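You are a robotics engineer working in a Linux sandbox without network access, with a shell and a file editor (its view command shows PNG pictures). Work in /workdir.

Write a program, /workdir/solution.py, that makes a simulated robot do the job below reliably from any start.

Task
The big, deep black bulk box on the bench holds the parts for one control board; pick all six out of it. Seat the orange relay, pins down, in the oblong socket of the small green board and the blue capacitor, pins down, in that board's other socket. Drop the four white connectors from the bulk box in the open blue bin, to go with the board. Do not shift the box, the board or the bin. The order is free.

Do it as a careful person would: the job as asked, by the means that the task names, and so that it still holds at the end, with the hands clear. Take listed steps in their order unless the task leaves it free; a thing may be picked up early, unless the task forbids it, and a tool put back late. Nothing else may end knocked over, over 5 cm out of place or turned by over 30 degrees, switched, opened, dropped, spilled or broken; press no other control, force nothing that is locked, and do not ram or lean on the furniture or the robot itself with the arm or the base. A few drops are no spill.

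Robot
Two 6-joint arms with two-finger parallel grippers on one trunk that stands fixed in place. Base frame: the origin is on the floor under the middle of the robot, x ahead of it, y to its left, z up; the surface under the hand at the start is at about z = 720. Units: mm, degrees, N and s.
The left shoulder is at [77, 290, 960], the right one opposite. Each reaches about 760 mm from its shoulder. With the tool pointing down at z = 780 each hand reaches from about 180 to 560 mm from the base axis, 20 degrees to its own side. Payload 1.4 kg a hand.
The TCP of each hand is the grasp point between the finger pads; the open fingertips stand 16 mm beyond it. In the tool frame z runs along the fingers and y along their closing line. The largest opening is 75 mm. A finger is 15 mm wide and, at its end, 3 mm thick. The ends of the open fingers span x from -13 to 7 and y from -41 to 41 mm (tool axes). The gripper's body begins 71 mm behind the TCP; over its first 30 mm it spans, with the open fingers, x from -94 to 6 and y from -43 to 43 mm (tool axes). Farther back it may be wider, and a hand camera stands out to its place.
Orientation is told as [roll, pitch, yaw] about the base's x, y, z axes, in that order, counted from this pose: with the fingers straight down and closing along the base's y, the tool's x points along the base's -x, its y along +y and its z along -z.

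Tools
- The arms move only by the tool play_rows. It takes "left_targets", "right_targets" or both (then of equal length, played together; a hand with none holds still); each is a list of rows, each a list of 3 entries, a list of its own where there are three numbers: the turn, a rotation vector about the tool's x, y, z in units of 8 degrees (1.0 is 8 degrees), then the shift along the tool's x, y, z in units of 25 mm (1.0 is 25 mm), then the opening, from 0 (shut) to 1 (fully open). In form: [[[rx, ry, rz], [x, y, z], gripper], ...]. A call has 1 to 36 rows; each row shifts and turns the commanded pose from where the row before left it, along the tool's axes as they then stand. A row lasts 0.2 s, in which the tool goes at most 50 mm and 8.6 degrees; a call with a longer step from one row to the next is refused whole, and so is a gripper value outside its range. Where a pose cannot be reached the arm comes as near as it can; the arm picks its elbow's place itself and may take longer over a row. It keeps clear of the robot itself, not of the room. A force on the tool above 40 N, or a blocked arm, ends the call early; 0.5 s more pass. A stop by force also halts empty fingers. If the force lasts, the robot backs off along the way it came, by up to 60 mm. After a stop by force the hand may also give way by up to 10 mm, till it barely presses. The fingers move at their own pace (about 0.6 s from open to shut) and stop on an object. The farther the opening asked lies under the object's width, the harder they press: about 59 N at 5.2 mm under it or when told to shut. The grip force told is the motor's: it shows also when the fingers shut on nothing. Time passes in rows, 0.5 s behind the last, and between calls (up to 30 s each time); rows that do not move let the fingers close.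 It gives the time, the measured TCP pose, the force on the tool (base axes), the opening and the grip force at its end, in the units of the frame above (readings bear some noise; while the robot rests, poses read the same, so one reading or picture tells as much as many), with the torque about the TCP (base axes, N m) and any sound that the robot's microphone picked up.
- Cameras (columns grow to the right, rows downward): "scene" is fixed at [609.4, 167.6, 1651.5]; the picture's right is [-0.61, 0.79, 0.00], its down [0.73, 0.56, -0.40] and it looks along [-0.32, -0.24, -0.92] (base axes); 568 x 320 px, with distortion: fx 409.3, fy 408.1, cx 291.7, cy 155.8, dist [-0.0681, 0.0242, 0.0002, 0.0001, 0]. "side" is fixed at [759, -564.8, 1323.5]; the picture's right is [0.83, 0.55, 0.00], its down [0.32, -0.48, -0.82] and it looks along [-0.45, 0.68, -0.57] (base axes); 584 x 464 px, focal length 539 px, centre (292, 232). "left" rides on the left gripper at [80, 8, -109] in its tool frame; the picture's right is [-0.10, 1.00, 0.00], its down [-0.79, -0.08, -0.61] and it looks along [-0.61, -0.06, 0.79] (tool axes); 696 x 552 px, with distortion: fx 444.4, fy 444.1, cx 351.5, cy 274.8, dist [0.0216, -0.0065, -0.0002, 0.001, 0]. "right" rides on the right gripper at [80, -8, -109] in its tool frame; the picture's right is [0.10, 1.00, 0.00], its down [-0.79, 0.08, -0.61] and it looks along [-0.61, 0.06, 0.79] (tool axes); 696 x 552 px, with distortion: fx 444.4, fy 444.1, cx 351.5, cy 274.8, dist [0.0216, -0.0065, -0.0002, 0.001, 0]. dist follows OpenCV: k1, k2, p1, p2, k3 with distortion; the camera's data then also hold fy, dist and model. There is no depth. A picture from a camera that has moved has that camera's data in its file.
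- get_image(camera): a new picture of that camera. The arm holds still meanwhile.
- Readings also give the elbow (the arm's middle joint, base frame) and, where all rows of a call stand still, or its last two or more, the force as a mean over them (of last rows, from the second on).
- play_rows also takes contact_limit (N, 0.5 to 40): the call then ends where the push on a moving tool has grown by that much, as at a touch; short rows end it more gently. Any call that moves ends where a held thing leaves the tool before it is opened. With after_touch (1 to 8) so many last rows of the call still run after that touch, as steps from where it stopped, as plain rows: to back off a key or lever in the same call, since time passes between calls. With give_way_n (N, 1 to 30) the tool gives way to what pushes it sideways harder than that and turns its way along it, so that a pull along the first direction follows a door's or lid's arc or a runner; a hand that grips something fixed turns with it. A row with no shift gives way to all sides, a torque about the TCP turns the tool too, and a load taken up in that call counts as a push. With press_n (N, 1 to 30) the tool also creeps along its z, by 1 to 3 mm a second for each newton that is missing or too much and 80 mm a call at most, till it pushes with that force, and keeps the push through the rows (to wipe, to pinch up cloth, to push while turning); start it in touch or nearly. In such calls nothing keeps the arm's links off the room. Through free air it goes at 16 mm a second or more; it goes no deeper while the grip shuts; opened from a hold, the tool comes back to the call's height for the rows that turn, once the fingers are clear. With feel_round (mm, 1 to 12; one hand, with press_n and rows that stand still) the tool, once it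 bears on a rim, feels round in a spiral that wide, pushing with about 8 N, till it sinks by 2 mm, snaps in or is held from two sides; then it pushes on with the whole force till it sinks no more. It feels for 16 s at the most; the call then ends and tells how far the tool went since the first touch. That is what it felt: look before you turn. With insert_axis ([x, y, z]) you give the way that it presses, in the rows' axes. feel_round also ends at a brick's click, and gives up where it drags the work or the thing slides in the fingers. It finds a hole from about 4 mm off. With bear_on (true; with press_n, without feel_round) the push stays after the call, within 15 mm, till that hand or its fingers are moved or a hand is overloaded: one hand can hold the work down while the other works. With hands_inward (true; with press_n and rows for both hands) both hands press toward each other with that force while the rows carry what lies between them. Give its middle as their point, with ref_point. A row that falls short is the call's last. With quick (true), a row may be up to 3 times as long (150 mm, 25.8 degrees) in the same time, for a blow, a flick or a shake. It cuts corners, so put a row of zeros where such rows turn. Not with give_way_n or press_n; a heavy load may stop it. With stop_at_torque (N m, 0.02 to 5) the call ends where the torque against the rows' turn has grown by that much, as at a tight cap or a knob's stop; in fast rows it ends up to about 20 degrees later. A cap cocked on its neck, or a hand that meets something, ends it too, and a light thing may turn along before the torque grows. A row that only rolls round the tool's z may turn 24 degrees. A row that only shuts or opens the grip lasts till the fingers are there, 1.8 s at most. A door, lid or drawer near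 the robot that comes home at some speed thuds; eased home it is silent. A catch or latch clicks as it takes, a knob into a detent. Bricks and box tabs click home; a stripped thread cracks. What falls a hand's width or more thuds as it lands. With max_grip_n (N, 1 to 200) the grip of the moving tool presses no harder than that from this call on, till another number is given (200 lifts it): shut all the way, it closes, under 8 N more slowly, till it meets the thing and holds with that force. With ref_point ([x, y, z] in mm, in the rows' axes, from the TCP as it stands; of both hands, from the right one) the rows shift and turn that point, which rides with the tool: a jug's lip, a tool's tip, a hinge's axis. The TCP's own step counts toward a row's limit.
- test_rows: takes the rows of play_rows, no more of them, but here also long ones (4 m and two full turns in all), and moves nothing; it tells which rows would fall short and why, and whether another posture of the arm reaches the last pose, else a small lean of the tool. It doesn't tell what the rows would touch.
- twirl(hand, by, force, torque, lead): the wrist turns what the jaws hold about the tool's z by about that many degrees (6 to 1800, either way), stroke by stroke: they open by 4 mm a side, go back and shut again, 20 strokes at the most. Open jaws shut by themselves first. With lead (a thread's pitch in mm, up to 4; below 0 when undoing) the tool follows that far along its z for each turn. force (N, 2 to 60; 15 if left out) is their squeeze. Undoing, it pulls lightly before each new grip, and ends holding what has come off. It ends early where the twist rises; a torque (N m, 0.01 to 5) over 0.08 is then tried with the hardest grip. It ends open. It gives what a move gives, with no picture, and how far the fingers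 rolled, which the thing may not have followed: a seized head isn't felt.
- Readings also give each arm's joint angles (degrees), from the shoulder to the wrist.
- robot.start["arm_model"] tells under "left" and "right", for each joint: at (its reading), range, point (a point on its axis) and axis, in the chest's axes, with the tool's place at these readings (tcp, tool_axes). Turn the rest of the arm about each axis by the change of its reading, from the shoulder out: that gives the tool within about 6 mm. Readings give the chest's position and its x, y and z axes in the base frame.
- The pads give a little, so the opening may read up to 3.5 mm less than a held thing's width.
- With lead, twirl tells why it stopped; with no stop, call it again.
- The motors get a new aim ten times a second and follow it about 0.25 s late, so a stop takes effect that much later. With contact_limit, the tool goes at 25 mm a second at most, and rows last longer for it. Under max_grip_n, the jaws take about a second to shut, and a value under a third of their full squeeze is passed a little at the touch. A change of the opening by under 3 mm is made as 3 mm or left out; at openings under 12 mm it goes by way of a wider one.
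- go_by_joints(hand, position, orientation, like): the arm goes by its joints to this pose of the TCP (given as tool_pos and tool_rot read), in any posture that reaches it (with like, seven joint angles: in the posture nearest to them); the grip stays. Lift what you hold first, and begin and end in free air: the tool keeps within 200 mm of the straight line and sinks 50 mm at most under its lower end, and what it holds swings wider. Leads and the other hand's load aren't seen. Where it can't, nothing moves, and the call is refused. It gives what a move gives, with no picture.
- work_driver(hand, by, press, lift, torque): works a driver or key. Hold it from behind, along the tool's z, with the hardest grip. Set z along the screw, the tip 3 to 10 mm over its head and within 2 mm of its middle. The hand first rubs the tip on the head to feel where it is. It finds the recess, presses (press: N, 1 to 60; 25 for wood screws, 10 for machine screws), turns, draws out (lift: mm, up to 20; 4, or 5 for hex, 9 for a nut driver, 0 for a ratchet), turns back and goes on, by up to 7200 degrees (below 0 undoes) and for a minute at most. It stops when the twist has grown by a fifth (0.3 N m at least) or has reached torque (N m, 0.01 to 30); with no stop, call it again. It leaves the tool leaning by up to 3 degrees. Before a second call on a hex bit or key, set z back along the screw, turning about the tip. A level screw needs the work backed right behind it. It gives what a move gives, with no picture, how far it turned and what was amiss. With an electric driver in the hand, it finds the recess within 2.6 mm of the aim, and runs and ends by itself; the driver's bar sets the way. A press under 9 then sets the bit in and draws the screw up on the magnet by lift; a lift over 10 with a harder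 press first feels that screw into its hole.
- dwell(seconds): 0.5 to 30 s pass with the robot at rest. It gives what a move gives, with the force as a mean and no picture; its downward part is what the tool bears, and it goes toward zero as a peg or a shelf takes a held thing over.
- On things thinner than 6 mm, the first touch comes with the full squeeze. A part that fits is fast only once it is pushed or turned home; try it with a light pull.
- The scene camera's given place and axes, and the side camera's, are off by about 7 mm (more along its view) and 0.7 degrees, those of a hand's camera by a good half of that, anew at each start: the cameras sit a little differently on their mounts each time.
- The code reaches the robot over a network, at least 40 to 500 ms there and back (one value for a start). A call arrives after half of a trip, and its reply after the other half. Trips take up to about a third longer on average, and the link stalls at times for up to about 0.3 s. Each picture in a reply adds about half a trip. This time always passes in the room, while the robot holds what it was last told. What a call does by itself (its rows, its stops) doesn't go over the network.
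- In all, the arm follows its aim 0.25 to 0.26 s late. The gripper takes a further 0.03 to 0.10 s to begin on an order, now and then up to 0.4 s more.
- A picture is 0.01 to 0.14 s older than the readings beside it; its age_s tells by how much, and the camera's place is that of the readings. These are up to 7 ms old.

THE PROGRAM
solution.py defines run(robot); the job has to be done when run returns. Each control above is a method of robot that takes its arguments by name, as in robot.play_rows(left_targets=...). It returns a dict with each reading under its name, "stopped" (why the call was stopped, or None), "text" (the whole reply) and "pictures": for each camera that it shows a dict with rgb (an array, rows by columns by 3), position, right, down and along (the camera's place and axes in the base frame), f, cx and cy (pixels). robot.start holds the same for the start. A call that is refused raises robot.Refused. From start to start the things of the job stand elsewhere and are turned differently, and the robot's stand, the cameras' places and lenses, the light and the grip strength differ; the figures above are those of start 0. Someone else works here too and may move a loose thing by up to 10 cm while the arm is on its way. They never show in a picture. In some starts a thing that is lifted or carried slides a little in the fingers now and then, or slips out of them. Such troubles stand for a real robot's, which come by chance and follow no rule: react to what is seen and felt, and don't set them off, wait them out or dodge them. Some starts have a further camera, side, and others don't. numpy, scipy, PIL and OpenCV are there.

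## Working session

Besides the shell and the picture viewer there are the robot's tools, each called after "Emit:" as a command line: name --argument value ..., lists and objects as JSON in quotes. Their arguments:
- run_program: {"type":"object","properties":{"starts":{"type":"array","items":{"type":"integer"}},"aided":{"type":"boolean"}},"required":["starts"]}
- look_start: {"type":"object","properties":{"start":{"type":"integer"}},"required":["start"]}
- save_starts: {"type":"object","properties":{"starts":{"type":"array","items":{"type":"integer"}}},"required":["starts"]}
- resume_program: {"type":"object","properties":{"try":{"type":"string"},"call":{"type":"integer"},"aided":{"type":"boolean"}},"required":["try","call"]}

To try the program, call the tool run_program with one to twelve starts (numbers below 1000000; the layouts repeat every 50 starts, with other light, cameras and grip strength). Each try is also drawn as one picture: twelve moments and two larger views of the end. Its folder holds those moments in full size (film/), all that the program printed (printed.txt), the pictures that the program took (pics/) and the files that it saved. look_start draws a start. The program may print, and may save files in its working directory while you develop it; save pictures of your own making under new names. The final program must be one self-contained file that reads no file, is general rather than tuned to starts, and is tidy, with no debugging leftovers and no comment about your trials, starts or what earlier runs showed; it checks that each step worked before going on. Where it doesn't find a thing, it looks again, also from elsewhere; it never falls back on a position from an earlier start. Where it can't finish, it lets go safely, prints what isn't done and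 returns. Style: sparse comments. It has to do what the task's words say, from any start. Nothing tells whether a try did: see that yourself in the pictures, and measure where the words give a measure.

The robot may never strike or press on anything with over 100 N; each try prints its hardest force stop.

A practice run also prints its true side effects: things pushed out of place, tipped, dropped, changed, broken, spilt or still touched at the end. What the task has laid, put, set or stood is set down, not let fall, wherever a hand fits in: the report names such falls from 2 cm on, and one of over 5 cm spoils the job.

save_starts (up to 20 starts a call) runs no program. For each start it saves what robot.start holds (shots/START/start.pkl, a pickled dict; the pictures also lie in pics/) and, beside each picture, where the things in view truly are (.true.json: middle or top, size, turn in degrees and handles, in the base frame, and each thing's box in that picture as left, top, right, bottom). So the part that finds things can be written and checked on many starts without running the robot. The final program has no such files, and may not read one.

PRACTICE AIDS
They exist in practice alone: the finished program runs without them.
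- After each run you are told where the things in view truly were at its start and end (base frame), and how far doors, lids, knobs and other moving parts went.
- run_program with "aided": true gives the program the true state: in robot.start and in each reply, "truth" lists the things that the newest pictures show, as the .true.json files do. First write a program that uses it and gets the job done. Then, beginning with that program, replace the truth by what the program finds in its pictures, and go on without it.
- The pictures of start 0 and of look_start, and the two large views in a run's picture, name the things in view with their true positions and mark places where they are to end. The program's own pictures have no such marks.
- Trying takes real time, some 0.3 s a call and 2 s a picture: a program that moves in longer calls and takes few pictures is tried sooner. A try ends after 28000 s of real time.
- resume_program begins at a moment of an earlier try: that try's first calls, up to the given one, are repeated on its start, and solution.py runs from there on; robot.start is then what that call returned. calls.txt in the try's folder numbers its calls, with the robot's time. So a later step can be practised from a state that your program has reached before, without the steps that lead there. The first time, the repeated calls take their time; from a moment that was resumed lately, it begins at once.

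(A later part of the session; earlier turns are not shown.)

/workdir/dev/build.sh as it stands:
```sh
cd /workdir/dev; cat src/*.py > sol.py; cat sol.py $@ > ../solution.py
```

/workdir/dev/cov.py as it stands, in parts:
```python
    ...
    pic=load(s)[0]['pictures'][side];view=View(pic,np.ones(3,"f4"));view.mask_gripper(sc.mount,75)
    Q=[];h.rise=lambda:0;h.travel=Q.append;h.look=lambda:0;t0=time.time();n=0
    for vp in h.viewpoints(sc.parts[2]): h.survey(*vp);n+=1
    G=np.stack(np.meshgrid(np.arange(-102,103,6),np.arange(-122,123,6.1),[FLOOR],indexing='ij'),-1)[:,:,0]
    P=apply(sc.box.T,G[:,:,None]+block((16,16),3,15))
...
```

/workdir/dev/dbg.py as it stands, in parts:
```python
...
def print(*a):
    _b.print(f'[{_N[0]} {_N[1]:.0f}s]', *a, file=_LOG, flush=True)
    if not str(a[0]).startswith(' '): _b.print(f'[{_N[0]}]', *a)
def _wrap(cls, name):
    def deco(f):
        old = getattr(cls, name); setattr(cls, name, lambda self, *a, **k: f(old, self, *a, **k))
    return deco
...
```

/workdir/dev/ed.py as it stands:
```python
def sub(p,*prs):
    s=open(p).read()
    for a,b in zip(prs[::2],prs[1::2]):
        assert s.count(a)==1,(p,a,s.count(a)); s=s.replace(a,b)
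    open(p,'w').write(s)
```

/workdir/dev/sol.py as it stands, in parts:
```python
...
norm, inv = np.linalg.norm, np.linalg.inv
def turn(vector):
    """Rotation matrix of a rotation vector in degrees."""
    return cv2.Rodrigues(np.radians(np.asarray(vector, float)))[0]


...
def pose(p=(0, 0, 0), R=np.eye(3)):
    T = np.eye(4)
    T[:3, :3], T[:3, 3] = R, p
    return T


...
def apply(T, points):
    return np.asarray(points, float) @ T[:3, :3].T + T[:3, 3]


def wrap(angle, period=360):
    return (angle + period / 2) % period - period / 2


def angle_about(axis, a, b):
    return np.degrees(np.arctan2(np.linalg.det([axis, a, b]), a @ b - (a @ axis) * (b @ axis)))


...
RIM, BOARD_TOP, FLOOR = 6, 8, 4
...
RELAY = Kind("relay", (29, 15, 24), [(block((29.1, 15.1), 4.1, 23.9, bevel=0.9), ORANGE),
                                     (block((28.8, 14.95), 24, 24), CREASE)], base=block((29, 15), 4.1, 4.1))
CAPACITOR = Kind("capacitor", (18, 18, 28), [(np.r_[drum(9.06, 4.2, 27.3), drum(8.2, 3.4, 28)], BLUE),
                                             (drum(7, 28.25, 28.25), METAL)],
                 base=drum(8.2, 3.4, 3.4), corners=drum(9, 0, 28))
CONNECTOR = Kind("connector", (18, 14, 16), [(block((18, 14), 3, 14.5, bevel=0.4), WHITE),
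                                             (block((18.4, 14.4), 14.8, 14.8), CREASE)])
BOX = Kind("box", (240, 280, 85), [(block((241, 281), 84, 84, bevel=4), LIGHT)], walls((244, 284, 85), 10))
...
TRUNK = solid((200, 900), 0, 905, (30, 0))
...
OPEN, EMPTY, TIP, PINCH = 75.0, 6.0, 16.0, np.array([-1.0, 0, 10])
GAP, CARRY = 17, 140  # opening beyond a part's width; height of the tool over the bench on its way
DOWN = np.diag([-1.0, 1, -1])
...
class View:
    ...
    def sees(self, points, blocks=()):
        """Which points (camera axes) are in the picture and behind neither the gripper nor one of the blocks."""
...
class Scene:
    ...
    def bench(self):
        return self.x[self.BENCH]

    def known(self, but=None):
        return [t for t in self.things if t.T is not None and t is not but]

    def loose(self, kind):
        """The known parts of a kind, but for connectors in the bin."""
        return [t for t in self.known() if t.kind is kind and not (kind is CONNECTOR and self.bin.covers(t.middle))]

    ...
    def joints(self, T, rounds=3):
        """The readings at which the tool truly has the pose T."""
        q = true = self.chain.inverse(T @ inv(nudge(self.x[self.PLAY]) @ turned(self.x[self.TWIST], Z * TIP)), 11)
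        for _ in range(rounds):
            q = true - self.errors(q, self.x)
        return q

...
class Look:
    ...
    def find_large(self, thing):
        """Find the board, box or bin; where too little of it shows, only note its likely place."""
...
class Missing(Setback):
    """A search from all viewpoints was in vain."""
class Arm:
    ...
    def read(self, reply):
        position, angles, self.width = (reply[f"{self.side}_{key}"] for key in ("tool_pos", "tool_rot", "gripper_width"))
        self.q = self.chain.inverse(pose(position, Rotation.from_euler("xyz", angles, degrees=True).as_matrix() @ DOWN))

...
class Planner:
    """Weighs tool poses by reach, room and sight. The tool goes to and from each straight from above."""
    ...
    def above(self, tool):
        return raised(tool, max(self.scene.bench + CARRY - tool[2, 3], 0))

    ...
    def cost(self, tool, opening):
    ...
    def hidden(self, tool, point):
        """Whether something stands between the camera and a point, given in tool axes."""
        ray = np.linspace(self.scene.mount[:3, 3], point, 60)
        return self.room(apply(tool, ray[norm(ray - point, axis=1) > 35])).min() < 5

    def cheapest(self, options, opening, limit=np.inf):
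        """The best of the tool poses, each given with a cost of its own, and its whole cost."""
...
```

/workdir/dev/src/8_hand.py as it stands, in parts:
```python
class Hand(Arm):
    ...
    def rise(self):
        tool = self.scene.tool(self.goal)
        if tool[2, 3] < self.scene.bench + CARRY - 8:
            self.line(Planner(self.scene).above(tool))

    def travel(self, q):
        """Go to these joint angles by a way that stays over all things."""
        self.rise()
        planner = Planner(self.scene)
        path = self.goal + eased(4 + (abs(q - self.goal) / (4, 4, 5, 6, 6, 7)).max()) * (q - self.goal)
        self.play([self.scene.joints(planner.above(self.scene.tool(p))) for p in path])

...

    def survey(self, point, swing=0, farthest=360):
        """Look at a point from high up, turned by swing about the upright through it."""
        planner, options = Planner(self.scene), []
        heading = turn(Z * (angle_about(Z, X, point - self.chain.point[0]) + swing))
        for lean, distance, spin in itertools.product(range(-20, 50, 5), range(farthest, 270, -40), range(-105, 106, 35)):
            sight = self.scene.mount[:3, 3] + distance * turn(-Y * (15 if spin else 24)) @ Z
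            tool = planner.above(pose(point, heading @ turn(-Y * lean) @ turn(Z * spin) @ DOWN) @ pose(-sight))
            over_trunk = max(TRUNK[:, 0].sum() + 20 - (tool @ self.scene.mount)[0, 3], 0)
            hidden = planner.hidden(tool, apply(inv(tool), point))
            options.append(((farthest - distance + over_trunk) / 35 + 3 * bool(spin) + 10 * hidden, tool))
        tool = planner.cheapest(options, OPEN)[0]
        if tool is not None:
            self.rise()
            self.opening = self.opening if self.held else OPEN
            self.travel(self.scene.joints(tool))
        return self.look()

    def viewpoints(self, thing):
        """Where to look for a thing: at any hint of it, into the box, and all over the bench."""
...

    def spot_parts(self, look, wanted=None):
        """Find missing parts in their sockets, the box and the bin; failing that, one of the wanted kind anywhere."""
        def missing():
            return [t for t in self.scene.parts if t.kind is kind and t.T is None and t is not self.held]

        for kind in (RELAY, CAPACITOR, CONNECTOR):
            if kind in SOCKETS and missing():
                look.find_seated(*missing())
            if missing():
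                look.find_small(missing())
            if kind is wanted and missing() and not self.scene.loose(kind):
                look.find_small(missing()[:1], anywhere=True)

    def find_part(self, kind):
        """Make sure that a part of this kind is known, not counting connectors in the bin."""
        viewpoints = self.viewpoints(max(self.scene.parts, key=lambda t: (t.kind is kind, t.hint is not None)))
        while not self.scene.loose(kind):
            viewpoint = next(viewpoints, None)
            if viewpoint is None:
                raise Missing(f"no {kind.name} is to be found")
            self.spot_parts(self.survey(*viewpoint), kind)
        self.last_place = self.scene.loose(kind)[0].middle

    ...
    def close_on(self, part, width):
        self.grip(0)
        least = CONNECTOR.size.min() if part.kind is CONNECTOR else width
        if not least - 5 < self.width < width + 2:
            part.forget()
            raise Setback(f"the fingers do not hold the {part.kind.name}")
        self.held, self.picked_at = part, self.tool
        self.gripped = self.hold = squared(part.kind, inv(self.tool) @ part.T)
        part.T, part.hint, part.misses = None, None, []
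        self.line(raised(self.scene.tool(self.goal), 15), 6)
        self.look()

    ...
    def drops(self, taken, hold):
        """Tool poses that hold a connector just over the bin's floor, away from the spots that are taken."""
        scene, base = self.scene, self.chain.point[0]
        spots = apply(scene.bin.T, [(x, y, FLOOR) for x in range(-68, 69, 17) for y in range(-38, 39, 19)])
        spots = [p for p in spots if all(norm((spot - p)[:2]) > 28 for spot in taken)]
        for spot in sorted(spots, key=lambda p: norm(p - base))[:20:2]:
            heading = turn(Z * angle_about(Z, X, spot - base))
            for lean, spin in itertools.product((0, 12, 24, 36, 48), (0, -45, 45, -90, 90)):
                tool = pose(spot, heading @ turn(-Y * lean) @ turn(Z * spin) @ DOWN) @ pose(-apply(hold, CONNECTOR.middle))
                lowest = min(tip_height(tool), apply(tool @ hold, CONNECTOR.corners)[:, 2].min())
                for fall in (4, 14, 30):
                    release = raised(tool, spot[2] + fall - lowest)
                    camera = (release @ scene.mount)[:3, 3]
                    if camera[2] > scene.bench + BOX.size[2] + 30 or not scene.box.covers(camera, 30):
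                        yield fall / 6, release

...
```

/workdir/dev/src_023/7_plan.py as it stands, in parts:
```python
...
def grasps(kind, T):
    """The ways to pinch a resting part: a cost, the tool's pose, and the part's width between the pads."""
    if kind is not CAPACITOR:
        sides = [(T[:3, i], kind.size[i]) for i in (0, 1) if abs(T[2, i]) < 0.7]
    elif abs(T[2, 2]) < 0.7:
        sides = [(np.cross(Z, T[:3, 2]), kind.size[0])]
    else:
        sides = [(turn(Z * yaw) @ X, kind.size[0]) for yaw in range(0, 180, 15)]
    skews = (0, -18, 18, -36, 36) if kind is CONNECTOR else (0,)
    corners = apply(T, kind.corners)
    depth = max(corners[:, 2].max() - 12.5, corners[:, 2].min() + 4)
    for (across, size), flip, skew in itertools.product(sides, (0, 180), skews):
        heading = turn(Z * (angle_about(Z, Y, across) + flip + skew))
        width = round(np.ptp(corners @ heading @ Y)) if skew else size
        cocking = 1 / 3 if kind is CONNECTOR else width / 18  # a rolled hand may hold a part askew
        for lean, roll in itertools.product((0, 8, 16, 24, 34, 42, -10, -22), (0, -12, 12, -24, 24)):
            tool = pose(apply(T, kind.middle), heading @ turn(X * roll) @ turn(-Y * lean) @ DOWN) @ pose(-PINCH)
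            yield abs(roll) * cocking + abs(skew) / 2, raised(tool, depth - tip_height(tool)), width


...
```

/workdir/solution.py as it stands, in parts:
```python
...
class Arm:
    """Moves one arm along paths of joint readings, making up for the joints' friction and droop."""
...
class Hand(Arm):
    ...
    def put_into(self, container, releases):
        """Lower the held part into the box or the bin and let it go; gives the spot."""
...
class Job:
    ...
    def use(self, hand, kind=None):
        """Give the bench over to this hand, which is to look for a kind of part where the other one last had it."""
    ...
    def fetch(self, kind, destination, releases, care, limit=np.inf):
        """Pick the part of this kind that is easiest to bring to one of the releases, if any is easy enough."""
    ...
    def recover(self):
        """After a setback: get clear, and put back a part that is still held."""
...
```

View /tmp/a.png

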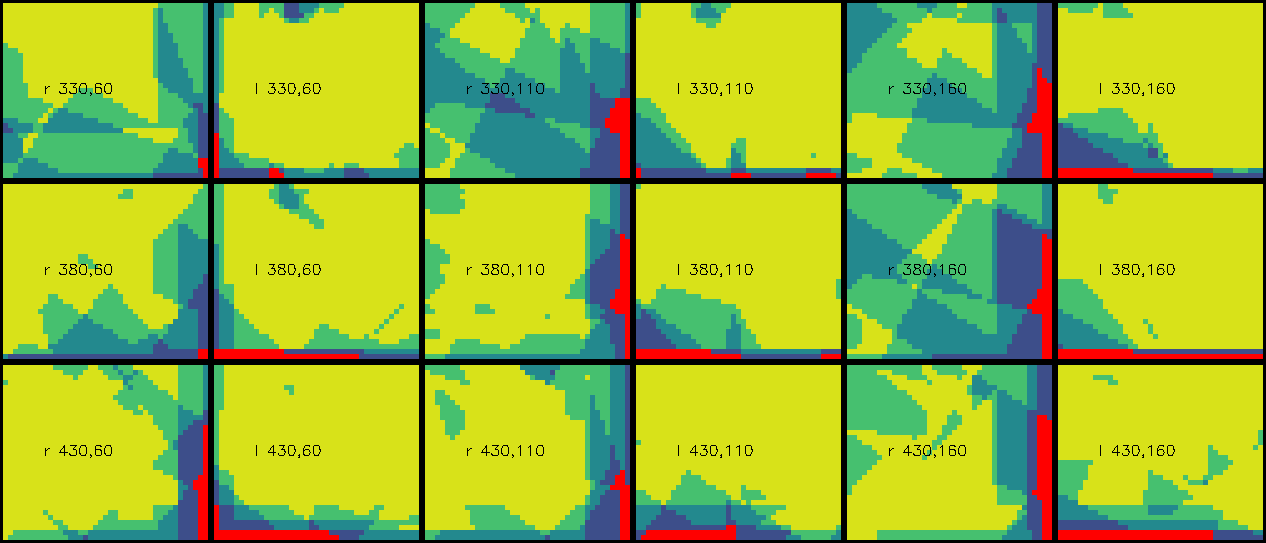

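```bash
cd /workdir/dev; cp src_023/8_hand.py src/8_hand.py; python - <<'E'
from ed import *
s=open('src/8_hand.py').read()
a=s.index('    def survey(');b=s.index('    def spot_parts(')
new='''    def heading(self, point):
        return turn(Z * angle_about(Z, X, point - self.chain.point[0]))

    def viewpoint(self, point, swing=0, farthest=360):
        """A tool pose from which to see a point from high up, turned by swing about the upright through it."""
        planner, options, heading = Planner(self.scene), [], self.heading(point) @ turn(Z * swing)
        for lean, distance in itertools.product(range(-20, 50, 5), range(farthest, 270, -40)):
            sight = self.scene.mount[:3, 3] + distance * turn(-24 * Y) @ Z
            tool = planner.above(pose(point, heading @ turn(-Y * lean) @ DOWN) @ pose(-sight))
            over_trunk = max(TRUNK[:, 0].sum() + 20 - (tool @ self.scene.mount)[0, 3], 0)
            options.append(((farthest - distance + over_trunk) / 35 + 5 * planner.hidden(tool, sight), tool))
        return planner.cheapest(options, OPEN)[0]

    def look_from(self, tool):
        if tool is not None:
            self.rise()
            self.opening = self.opening if self.held else OPEN
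            self.travel(self.scene.joints(tool))
        return self.look()

    def survey(self, point, swing=0, farthest=360):
        return self.look_from(self.viewpoint(point, swing, farthest))

    def sweep(self, box):
        """Looks into the box: at its middle, and then each at as much as possible of what has shown least."""
        look = self.survey(apply(box, Z * FLOOR), self.swing)
        yield look
        planner, blocks = Planner(self.scene), self.scene.blocks()
        spots = apply(box, [(x, y, 10) for x in range(-108, 109, 12) for y in range(-126, 127, 12)])
        places = apply(box, list(itertools.product(range(-140, 141, 70), range(-160, 161, 80), (CARRY, CARRY + 60))))
        tools = [pose(place, self.heading(place) @ turn(-Y * lean) @ turn(Z * spin) @ DOWN)
                 for place, lean, spin in itertools.product(places, (-10, 5, 20), range(-105, 106, 35))]
        tools = [self.tool] + [tool for tool in tools if planner.cost(tool, OPEN) < 3]
        shown = np.array([look.view.sees(apply(inv(camera), spots), [(into @ camera, half) for into, half in blocks])
                          for camera in np.array(tools) @ self.scene.mount])
        best, weights = 0, np.ones(len(spots))
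        for _ in range(5):
            weights[shown[best]] /= 30
            best = np.argmax(shown @ weights)
            yield self.look_from(tools[best])

    def search(self, thing):
        """Looks for a thing: at any hint of it, into the box, and all over the bench."""
        scene, base = self.scene, np.append(self.chain.point[0, :2], self.scene.bench)
        farthest = 440 if thing.kind is BOX else 360

        def at_hint():
            for swing in (0, 40, -40):
                hint, thing.hint = thing.hint, None
                if hint is not None:
                    yield self.survey(hint, swing, farthest)

        yield from at_hint()
        if thing.kind.small and scene.box.T is not None:
            yield from self.sweep(scene.box.T)
        for reach, angle in ((470, 25), (330, 45), (330, 10), (580, 40), (580, 10)):
            yield self.survey(base + turn(-Z * np.sign(base[1]) * angle) @ X * reach, self.swing, farthest)
            yield from at_hint()
        self.swing = wrap(self.swing + 40, 120)
        raise Missing(f"no {thing.kind.name} is to be found")

    def find(self, *things):
        """Make sure that these large things are all known."""
        searches = {thing: self.search(thing) for thing in things}
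        while thing := next((t for t in things if t.T is None), None):
            next(searches[thing]).find_large(thing)

'''
s=s[:a]+new+s[b:]
open('src/8_hand.py','w').write(s)
sub('src/8_hand.py','''        viewpoints = self.viewpoints(max(self.scene.parts, key=lambda t: (t.kind is kind, t.hint is not None)))
        while not self.scene.loose(kind):
            viewpoint = next(viewpoints, None)
            if viewpoint is None:
                raise Missing(f"no {kind.name} is to be found")
            self.spot_parts(self.survey(*viewpoint), kind)
''','''        search = self.search(max(self.scene.parts, key=lambda t: (t.kind is kind, t.hint is not None)))
        while not self.scene.loose(kind):
            self.spot_parts(next(search), kind)
''','''            heading = turn(Z * angle_about(Z, X, spot - base))
''','''            heading = self.heading(spot)
''')
sub('cov.py','''h.travel=Q.append;h.look=lambda:0;t0=time.time();n=0
    for vp in h.viewpoints(sc.parts[2]): h.survey(*vp);n+=1
''','''h.travel=lambda q:(Q.append(q),setattr(h,'q',q));h.look=lambda:type('L',(),dict(view=view));t0=time.time();n=0
    for vp in h.sweep(sc.box.T): n+=1
    print([q.round().astype(int).tolist() for q in Q])
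''')
E
bash build.sh dbg.py; export OMP_NUM_THREADS=1; python cov.py | sed 's/np.float64//g'
```

```text
[[54, 24, 82, 67, 90, 1], [58, 33, 75, 80, 89, -32], [54, 7, 113, 38, 93, -98], [52, 29, 83, 46, 92, -100], [47, 35, 84, 54, 89, 99], [59, 32, 74, 67, 91, -99]]
((330.0), (60.0)) right 6 of 6 unseen 0.3% once 1.2% 0.8
[[43, 14, 95, 69, 90, 1], [37, 22, 91, 75, 89, -64], [44, 25, 85, 63, 89, 99], [41, 24, 86, 62, 91, -99], [44, 22, 92, 75, 91, 63], [32, 16, 98, 59, 91, -98]]
((330.0), (60.0)) left 6 of 6 unseen 0.0% once 0.0% 1.0
[[58, 34, 65, 73, 90, 1], [56, 38, 68, 52, 92, -100], [56, 52, 55, 81, 89, -65], [53, 23, 87, 63, 89, 64], [56, 33, 73, 68, 90, -65], [50, 24, 90, 44, 92, -99]]
((330.0), (110.0)) right 6 of 6 unseen 0.0% once 0.9% 0.8
[[36, 7, 104, 68, 90, 1], [25, 12, 103, 58, 91, -98], [31, -1, 119, 56, 91, -96], [34, 8, 110, 70, 89, -30], [38, 17, 97, 59, 89, 98], [39, 4, 112, 57, 90, 30]]
((330.0), (110.0)) left 6 of 6 unseen 0.0% once 0.7% 1.1
[[61, 35, 66, 67, 90, 1], [58, 50, 46, 61, 92, -100], [60, 44, 54, 75, 90, -65], [57, 34, 71, 68, 90, 65], [53, 50, 42, 80, 90, -100], [58, 50, 46, 61, 92, -100]]
((330.0), (160.0)) right 6 of 6 unseen 0.0% once 0.7% 0.7
[[29, 2, 110, 67, 90, 1], [21, 9, 108, 72, 89, -97], [32, 10, 106, 57, 89, 98], [17, 23, 89, 77, 89, -98], [13, 20, 96, 73, 90, 0], [35, 13, 105, 71, 90, 0]]
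((330.0), (160.0)) left 6 of 6 unseen 0.1% once 0.4% 1.1
[[49, 32, 69, 71, 90, 1], [47, 57, 43, 72, 90, -100], [41, 49, 44, 79, 90, -65], [42, 26, 88, 44, 92, -99], [43, 42, 71, 60, 90, 100], [54, 41, 60, 72, 90, -100]]
((380.0), (60.0)) right 6 of 6 unseen 0.0% once 0.0% 0.8
[[38, 22, 84, 72, 90, 1], [32, 32, 76, 80, 89, -64], [39, 33, 73, 67, 89, 99], [37, 34, 71, 68, 90, -99], [28, 9, 107, 58, 90, 30], [28, 26, 84, 63, 91, -99]]
((380.0), (60.0)) left 6 of 6 unseen 0.0% once 0.0% 1.0
[[53, 32, 72, 65, 90, 1], [52, 21, 94, 42, 92, -99], [47, 53, 51, 69, 90, 100], [46, 32, 77, 48, 92, -100], [56, 37, 79, 57, 90, -32], [51, 48, 51, 59, 92, -100]]
((380.0), (110.0)) right 6 of 6 unseen 0.7% once 1.5% 0.7
[[32, 16, 93, 70, 90, 1], [27, 8, 108, 57, 91, -97], [34, 25, 85, 63, 89, 99], [22, 22, 90, 61, 91, -99], [37, 28, 84, 77, 90, 0], [27, 8, 108, 57, 91, -97]]
((380.0), (110.0)) left 6 of 6 unseen 0.2% once 0.6% 1.1
[[56, 43, 52, 73, 90, 1], [51, 40, 60, 73, 90, 65], [60, 47, 61, 64, 90, -32], [49, 41, 63, 54, 92, -100], [60, 46, 54, 57, 92, -100], [44, 33, 90, 34, 88, 100]]
((380.0), (160.0)) right 6 of 6 unseen 0.0% once 0.8% 0.6
[[25, 11, 99, 68, 90, 1], [19, 6, 111, 57, 91, -97], [28, 19, 95, 60, 89, 98], [29, 22, 92, 74, 90, 0], [18, 19, 95, 75, 89, -98], [22, 16, 99, 73, 91, 63]]
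((380.0), (160.0)) left 6 of 6 unseen 0.0% once 0.3% 1.1
[[45, 31, 73, 64, 90, 1], [43, 36, 68, 69, 90, -99], [38, 35, 73, 50, 92, -100], [46, 36, 81, 56, 90, -32], [39, 52, 53, 67, 90, 100], [43, 22, 93, 42, 92, -99]]
((430.0), (60.0)) right 6 of 6 unseen 0.0% once 1.6% 0.7
[[34, 22, 85, 66, 90, 1], [32, 32, 76, 80, 89, -31], [30, 22, 90, 61, 91, -99], [36, 44, 68, 61, 90, 100], [25, 37, 67, 70, 90, -100], [32, 18, 96, 60, 89, 98]]
((430.0), (60.0)) left 6 of 6 unseen 0.1% once 0.7% 1.0
[[49, 40, 57, 70, 90, 1], [47, 29, 83, 46, 92, -100], [43, 43, 59, 55, 88, 100], [59, 32, 78, 48, 92, -100], [36, 29, 83, 46, 88, 100], [42, 43, 60, 55, 92, -100]]
((430.0), (110.0)) right 6 of 6 unseen 0.0% once 1.0% 0.6
[[28, 17, 92, 64, 90, 1], [23, 18, 96, 60, 91, -98], [26, 31, 77, 80, 91, 64], [20, 33, 73, 67, 90, -99], [19, 40, 60, 72, 90, -65], [32, 38, 68, 83, 90, 0]]
((430.0), (110.0)) left 6 of 6 unseen 0.1% once 0.4% 1.0
[[52, 40, 59, 63, 90, 1], [51, 37, 69, 51, 92, -100], [40, 37, 69, 51, 88, 100], [48, 37, 65, 71, 90, -32], [46, 54, 39, 64, 92, -101], [51, 44, 55, 58, 92, -65]]
((430.0), (160.0)) right 6 of 6 unseen 0.0% once 2.6% 0.6
[[22, 21, 86, 72, 90, 1], [15, 29, 79, 80, 89, -99], [25, 28, 81, 64, 89, 99], [25, 32, 77, 79, 90, 0], [26, 53, 52, 83, 91, 65], [15, 36, 69, 83, 89, -64]]
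((430.0), (160.0)) left 6 of 6 unseen 0.0% once 0.8% 1.0
```

View /tmp/a.png

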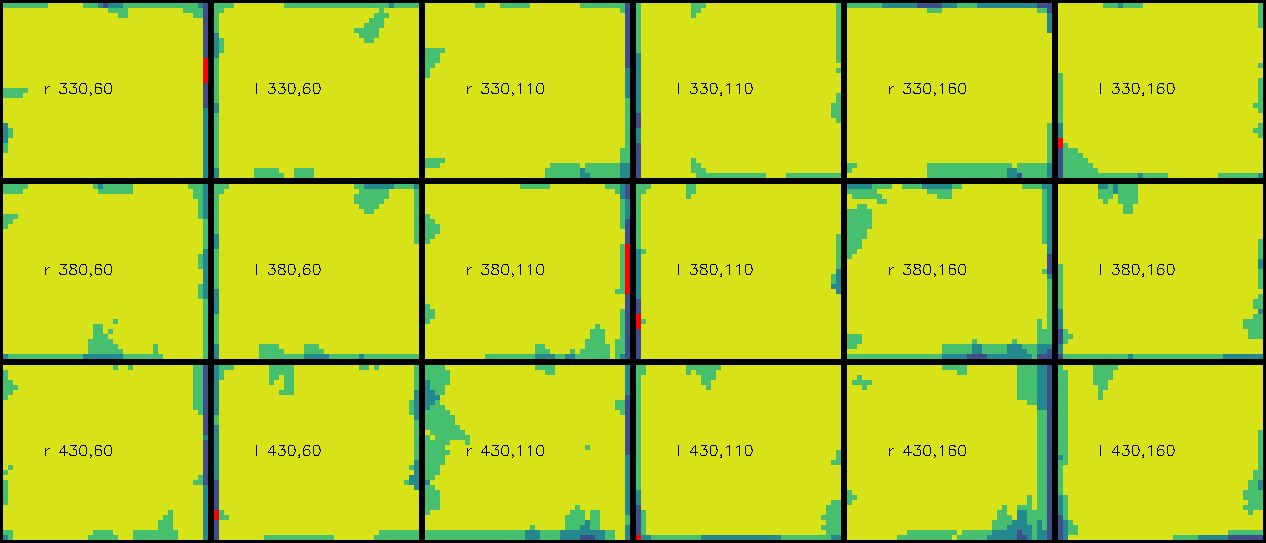

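```bash
cd /workdir/dev; diff -r src_023 src; ls ../runs | tail -10
```

```text
diff -r src_023/8_hand.py src/8_hand.py
79,82c79,84
<     def survey(self, point, swing=0, farthest=360):
<         """Look at a point from high up, turned by swing about the upright through it."""
<         planner, options = Planner(self.scene), []
<         heading = turn(Z * (angle_about(Z, X, point - self.chain.point[0]) + swing))
---
>     def heading(self, point):
>         return turn(Z * angle_about(Z, X, point - self.chain.point[0]))
> 
>     def viewpoint(self, point, swing=0, farthest=360):
>         """A tool pose from which to see a point from high up, turned by swing about the upright through it."""
>         planner, options, heading = Planner(self.scene), [], self.heading(point) @ turn(Z * swing)
88c90,92
<         tool = planner.cheapest(options, OPEN)[0]
---
>         return planner.cheapest(options, OPEN)[0]
> 
>     def look_from(self, tool):
95,96c99,121
<     def viewpoints(self, thing):
<         """Where to look for a thing: at any hint of it, into the box, and all over the bench."""
---
>     def survey(self, point, swing=0, farthest=360):
>         return self.look_from(self.viewpoint(point, swing, farthest))
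> 
>     def sweep(self, box):
>         """Looks into the box: at its middle, and then each at as much as possible of what has shown least."""
>         look = self.survey(apply(box, Z * FLOOR), self.swing)
>         yield look
>         planner, blocks = Planner(self.scene), self.scene.blocks()
>         spots = apply(box, [(x, y, 10) for x in range(-108, 109, 12) for y in range(-126, 127, 12)])
>         places = apply(box, list(itertools.product(range(-140, 141, 70), range(-160, 161, 80), (CARRY, CARRY + 60))))
>         tools = [pose(place, self.heading(place) @ turn(-Y * lean) @ turn(Z * spin) @ DOWN)
>                  for place, lean, spin in itertools.product(places, (-10, 5, 20), range(-105, 106, 35))]
>         tools = [self.tool] + [tool for tool in tools if planner.cost(tool, OPEN) < 3]
>         shown = np.array([look.view.sees(apply(inv(camera), spots), [(into @ camera, half) for into, half in blocks])
>                           for camera in np.array(tools) @ self.scene.mount])
>         best, weights = 0, np.ones(len(spots))
>         for _ in range(5):
>             weights[shown[best]] /= 30
>             best = np.argmax(shown @ weights)
>             yield self.look_from(tools[best])
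> 
>     def search(self, thing):
>         """Looks for a thing: at any hint of it, into the box, and all over the bench."""
98,102c123,125
<         inside = [(0, 0, FLOOR), *block((130, 130), BOX.middle[2], BOX.middle[2])] if thing.kind.small and scene.box.T is not None else []
<         places = [apply(scene.box.T, point) for point in inside]
<         places += [base + turn(-Z * np.sign(base[1]) * angle) @ X * reach
<                    for reach, angle in ((470, 25), (330, 45), (330, 10), (580, 40), (580, 10))]
<         for place in places:
---
>         farthest = 440 if thing.kind is BOX else 360
> 
>         def at_hint():
106,107c129,136
<                     yield hint, swing
<             yield place, self.swing
---
>                     yield self.survey(hint, swing, farthest)
> 
>         yield from at_hint()
>         if thing.kind.small and scene.box.T is not None:
>             yield from self.sweep(scene.box.T)
>         for reach, angle in ((470, 25), (330, 45), (330, 10), (580, 40), (580, 10)):
>             yield self.survey(base + turn(-Z * np.sign(base[1]) * angle) @ X * reach, self.swing, farthest)
>             yield from at_hint()
108a138
>         raise Missing(f"no {thing.kind.name} is to be found")
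112c142
<         viewpoints = {thing: self.viewpoints(thing) for thing in things}
---
>         searches = {thing: self.search(thing) for thing in things}
114,117c144
<             viewpoint = next(viewpoints[thing], None)
<             if viewpoint is None:
<                 raise Missing(f"the {thing.kind.name} is not to be found")
<             self.survey(*viewpoint, 440 if thing.kind is BOX else 360).find_large(thing)
---
>             next(searches[thing]).find_large(thing)
134c161
<         viewpoints = self.viewpoints(max(self.scene.parts, key=lambda t: (t.kind is kind, t.hint is not None)))
---
>         search = self.search(max(self.scene.parts, key=lambda t: (t.kind is kind, t.hint is not None)))
136,139c163
<             viewpoint = next(viewpoints, None)
<             if viewpoint is None:
<                 raise Missing(f"no {kind.name} is to be found")
<             self.spot_parts(self.survey(*viewpoint), kind)
---
>             self.spot_parts(next(search), kind)
261c285
<             heading = turn(Z * angle_about(Z, X, spot - base))
---
>             heading = self.heading(spot)
022_start74
022_start76
023_start118
023_start126
023_start16
023_start18
023_start26
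023_start3
023_start39
023_start74
```

```bash
cd /workdir/dev; python - <<'E'
from ed import *
sub('src/8_hand.py','''    def viewpoint(self, point, swing=0, farthest=360):
        """A tool pose from which to see a point from high up, turned by swing about the upright through it."""
''','''    def look_from(self, tool):
        if tool is not None:
            self.rise()
            self.opening = self.opening if self.held else OPEN
            self.travel(self.scene.joints(tool))
        return self.look()

    def survey(self, point, swing=0, farthest=360):
        """Look at a point from high up, turned by swing about the upright through it."""
''','''        return planner.cheapest(options, OPEN)[0]

    def look_from(self, tool):
        if tool is not None:
            self.rise()
            self.opening = self.opening if self.held else OPEN
            self.travel(self.scene.joints(tool))
        return self.look()

    def survey(self, point, swing=0, farthest=360):
        return self.look_from(self.viewpoint(point, swing, farthest))
''','''        return self.look_from(planner.cheapest(options, OPEN)[0])
''','range(-140, 141, 70), range(-160, 161, 80), (CARRY, CARRY + 60)','range(-90, 111, 50), range(-120, 121, 60), (CARRY + 15, CARRY + 70)')
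sub('src/7_plan.py','''    skews = (0, -18, 18, -36, 36) if kind is CONNECTOR else (0,)
''','''    skews = {CONNECTOR: (0, -18, 18, -36, 36), RELAY: (0, -15, 15), CAPACITOR: (0,)}[kind]
''','''        cocking = 1 / 3 if kind is CONNECTOR else width / 18  # a rolled hand may hold a part askew
''','''        cocking = 1 / 3 if kind is CONNECTOR else width / 18  # a rolled or skewed hand may hold a part awry
''','abs(roll) * cocking + abs(skew) / 2','(abs(roll) + 1.5 * abs(skew)) * cocking')
sub('src/8_hand.py','''        least = CONNECTOR.size.min() if part.kind is CONNECTOR else width
        if not least - 5 < self.width < width + 2:
''','''        if not max(part.kind.size.min() - 5, width - 14) < self.width < width + 2:
''')
sub('cov.py','''    print([q.round().astype(int).tolist() for q in Q])
''','')
E
bash build.sh dbg.py; export OMP_NUM_THREADS=1; python cov.py | sed 's/np.float64//g'; time python gm.py 300
```

```text
((330.0), (60.0)) right 6 of 6 unseen 0.0% once 0.1% 0.9
((330.0), (60.0)) left 6 of 6 unseen 0.0% once 0.0% 1.1
((330.0), (110.0)) right 6 of 6 unseen 0.1% once 0.1% 0.8
((330.0), (110.0)) left 6 of 6 unseen 0.0% once 0.0% 1.1
((330.0), (160.0)) right 6 of 6 unseen 0.0% once 0.4% 0.6
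((330.0), (160.0)) left 6 of 6 unseen 0.0% once 0.0% 1.2
((380.0), (60.0)) right 6 of 6 unseen 0.0% once 0.0% 0.8
((380.0), (60.0)) left 6 of 6 unseen 0.0% once 0.0% 1.0
((380.0), (110.0)) right 6 of 6 unseen 0.0% once 0.1% 0.7
((380.0), (110.0)) left 6 of 6 unseen 0.0% once 0.0% 1.1
((380.0), (160.0)) right 6 of 6 unseen 0.0% once 1.2% 0.6
((380.0), (160.0)) left 6 of 6 unseen 0.0% once 0.0% 1.1
((430.0), (60.0)) right 6 of 6 unseen 0.0% once 0.0% 0.7
((430.0), (60.0)) left 6 of 6 unseen 0.0% once 0.0% 0.9
((430.0), (110.0)) right 6 of 6 unseen 0.1% once 0.9% 0.6
((430.0), (110.0)) left 6 of 6 unseen 0.0% once 0.0% 1.0
((430.0), (160.0)) right 6 of 6 unseen 0.0% once 0.6% 0.5
((430.0), (160.0)) left 6 of 6 unseen 0.0% once 0.0% 1.0
8 capacitor [430.0, 160.0] [99.0, -60.0] -76 6 L 3.6
19 capacitor [430.0, 110.0] [90.0, -80.0] 22 2 L 3.7
27 connector [380.0, 110.0] [93.0, -32.0] 128 8 L 24.3
47 connector [330.0, 60.0] [89.0, -55.0] 65 4 R 9.2
56 connector [330.0, 60.0] [90.0, -77.0] -38 2 R 8.5
68 capacitor [380.0, 160.0] [87.0, -121.0] -135 6 R 29.0
92 connector [330.0, 60.0] [94.0, 68.0] 120 4 R 31.2
102 relay [330.0, 160.0] [-97.0, -101.0] 107 6 L 87.7
105 connector [380.0, 60.0] [91.0, -2.0] -178 2 L 30.3
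107 connector [430.0, 160.0] [95.0, -3.0] -66 4 L 12.1
123 connector [380.0, 60.0] [95.0, 18.0] 66 4 L 12.2
145 connector [430.0, 110.0] [99.0, -15.0] 98 99  0
151 capacitor [430.0, 60.0] [94.0, -92.0] 170 4 L 15.9
169 capacitor [430.0, 60.0] [90.0, -86.0] -173 2 R 5.9
190 connector [430.0, 110.0] [93.0, 84.0] 174 99  0
206 connector [430.0, 160.0] [-91.0, 104.0] 116 2 L 27.1
238 capacitor [330.0, 110.0] [85.0, -121.0] -126 2 R 29.1
293 connector [380.0, 160.0] [77.0, -48.0] 85 4 L 5.8
Counter({0: 282, 2: 6, 4: 6, 6: 3, 99: 2, 8: 1})
real	1m3.115s
user	2m3.788s
sys	0m0.727s
```

```bash
cd /workdir/dev; cat > wall.py <<'E'


# ---- development: first stand parts close to the walls, then forget them ----
@_wrap(Job, 'work')
def _(old, self):
    rng = np.random.default_rng(int(abs(self.right.robot.start['right_tool_pos'][0]) * 10))
    for kind in (RELAY, CAPACITOR, CONNECTOR):
        for tries in range(8):
            hand = self.left if rng.uniform() < .6 else self.right
            ax, sg, d, along, yaw0 = rng.integers(2), rng.choice([-1, 1]), rng.uniform(3, 14), rng.uniform(-.85, .85), rng.uniform(0, 360)
            def releases(hold):
                for k in range(18):
                    R = turn(Z * (yaw0 + 20 * k)); p = np.array([102, 122, 0]) * along + Z * FLOOR
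                    p[ax] = sg * ((112, 132)[ax] - d - (kind.corners @ R.T)[:, ax].max())
                    yield k / 3, hand.scene.box.T @ pose(p, R) @ inv(hold)
            try:
                self.use(hand, kind)
                if self.fetch(kind, hand.scene.box, releases, .55, 22):
                    p = hand.put_into(hand.scene.box, releases)
                    print('WALL', hand.side, kind.name, p - hand.scene.box.middle); break
            except Setback:
                self.recover()
    self.active.travel(Arm.REST)
    for h in (self.left, self.right):
        for t in h.scene.parts: t.T = t.hint = None
        h.last_place = None
    old(self)
E
bash build.sh dbg.py wall.py; python -c "import ast;ast.parse(open('/workdir/solution.py').read())"
```

```text
(no output)
```

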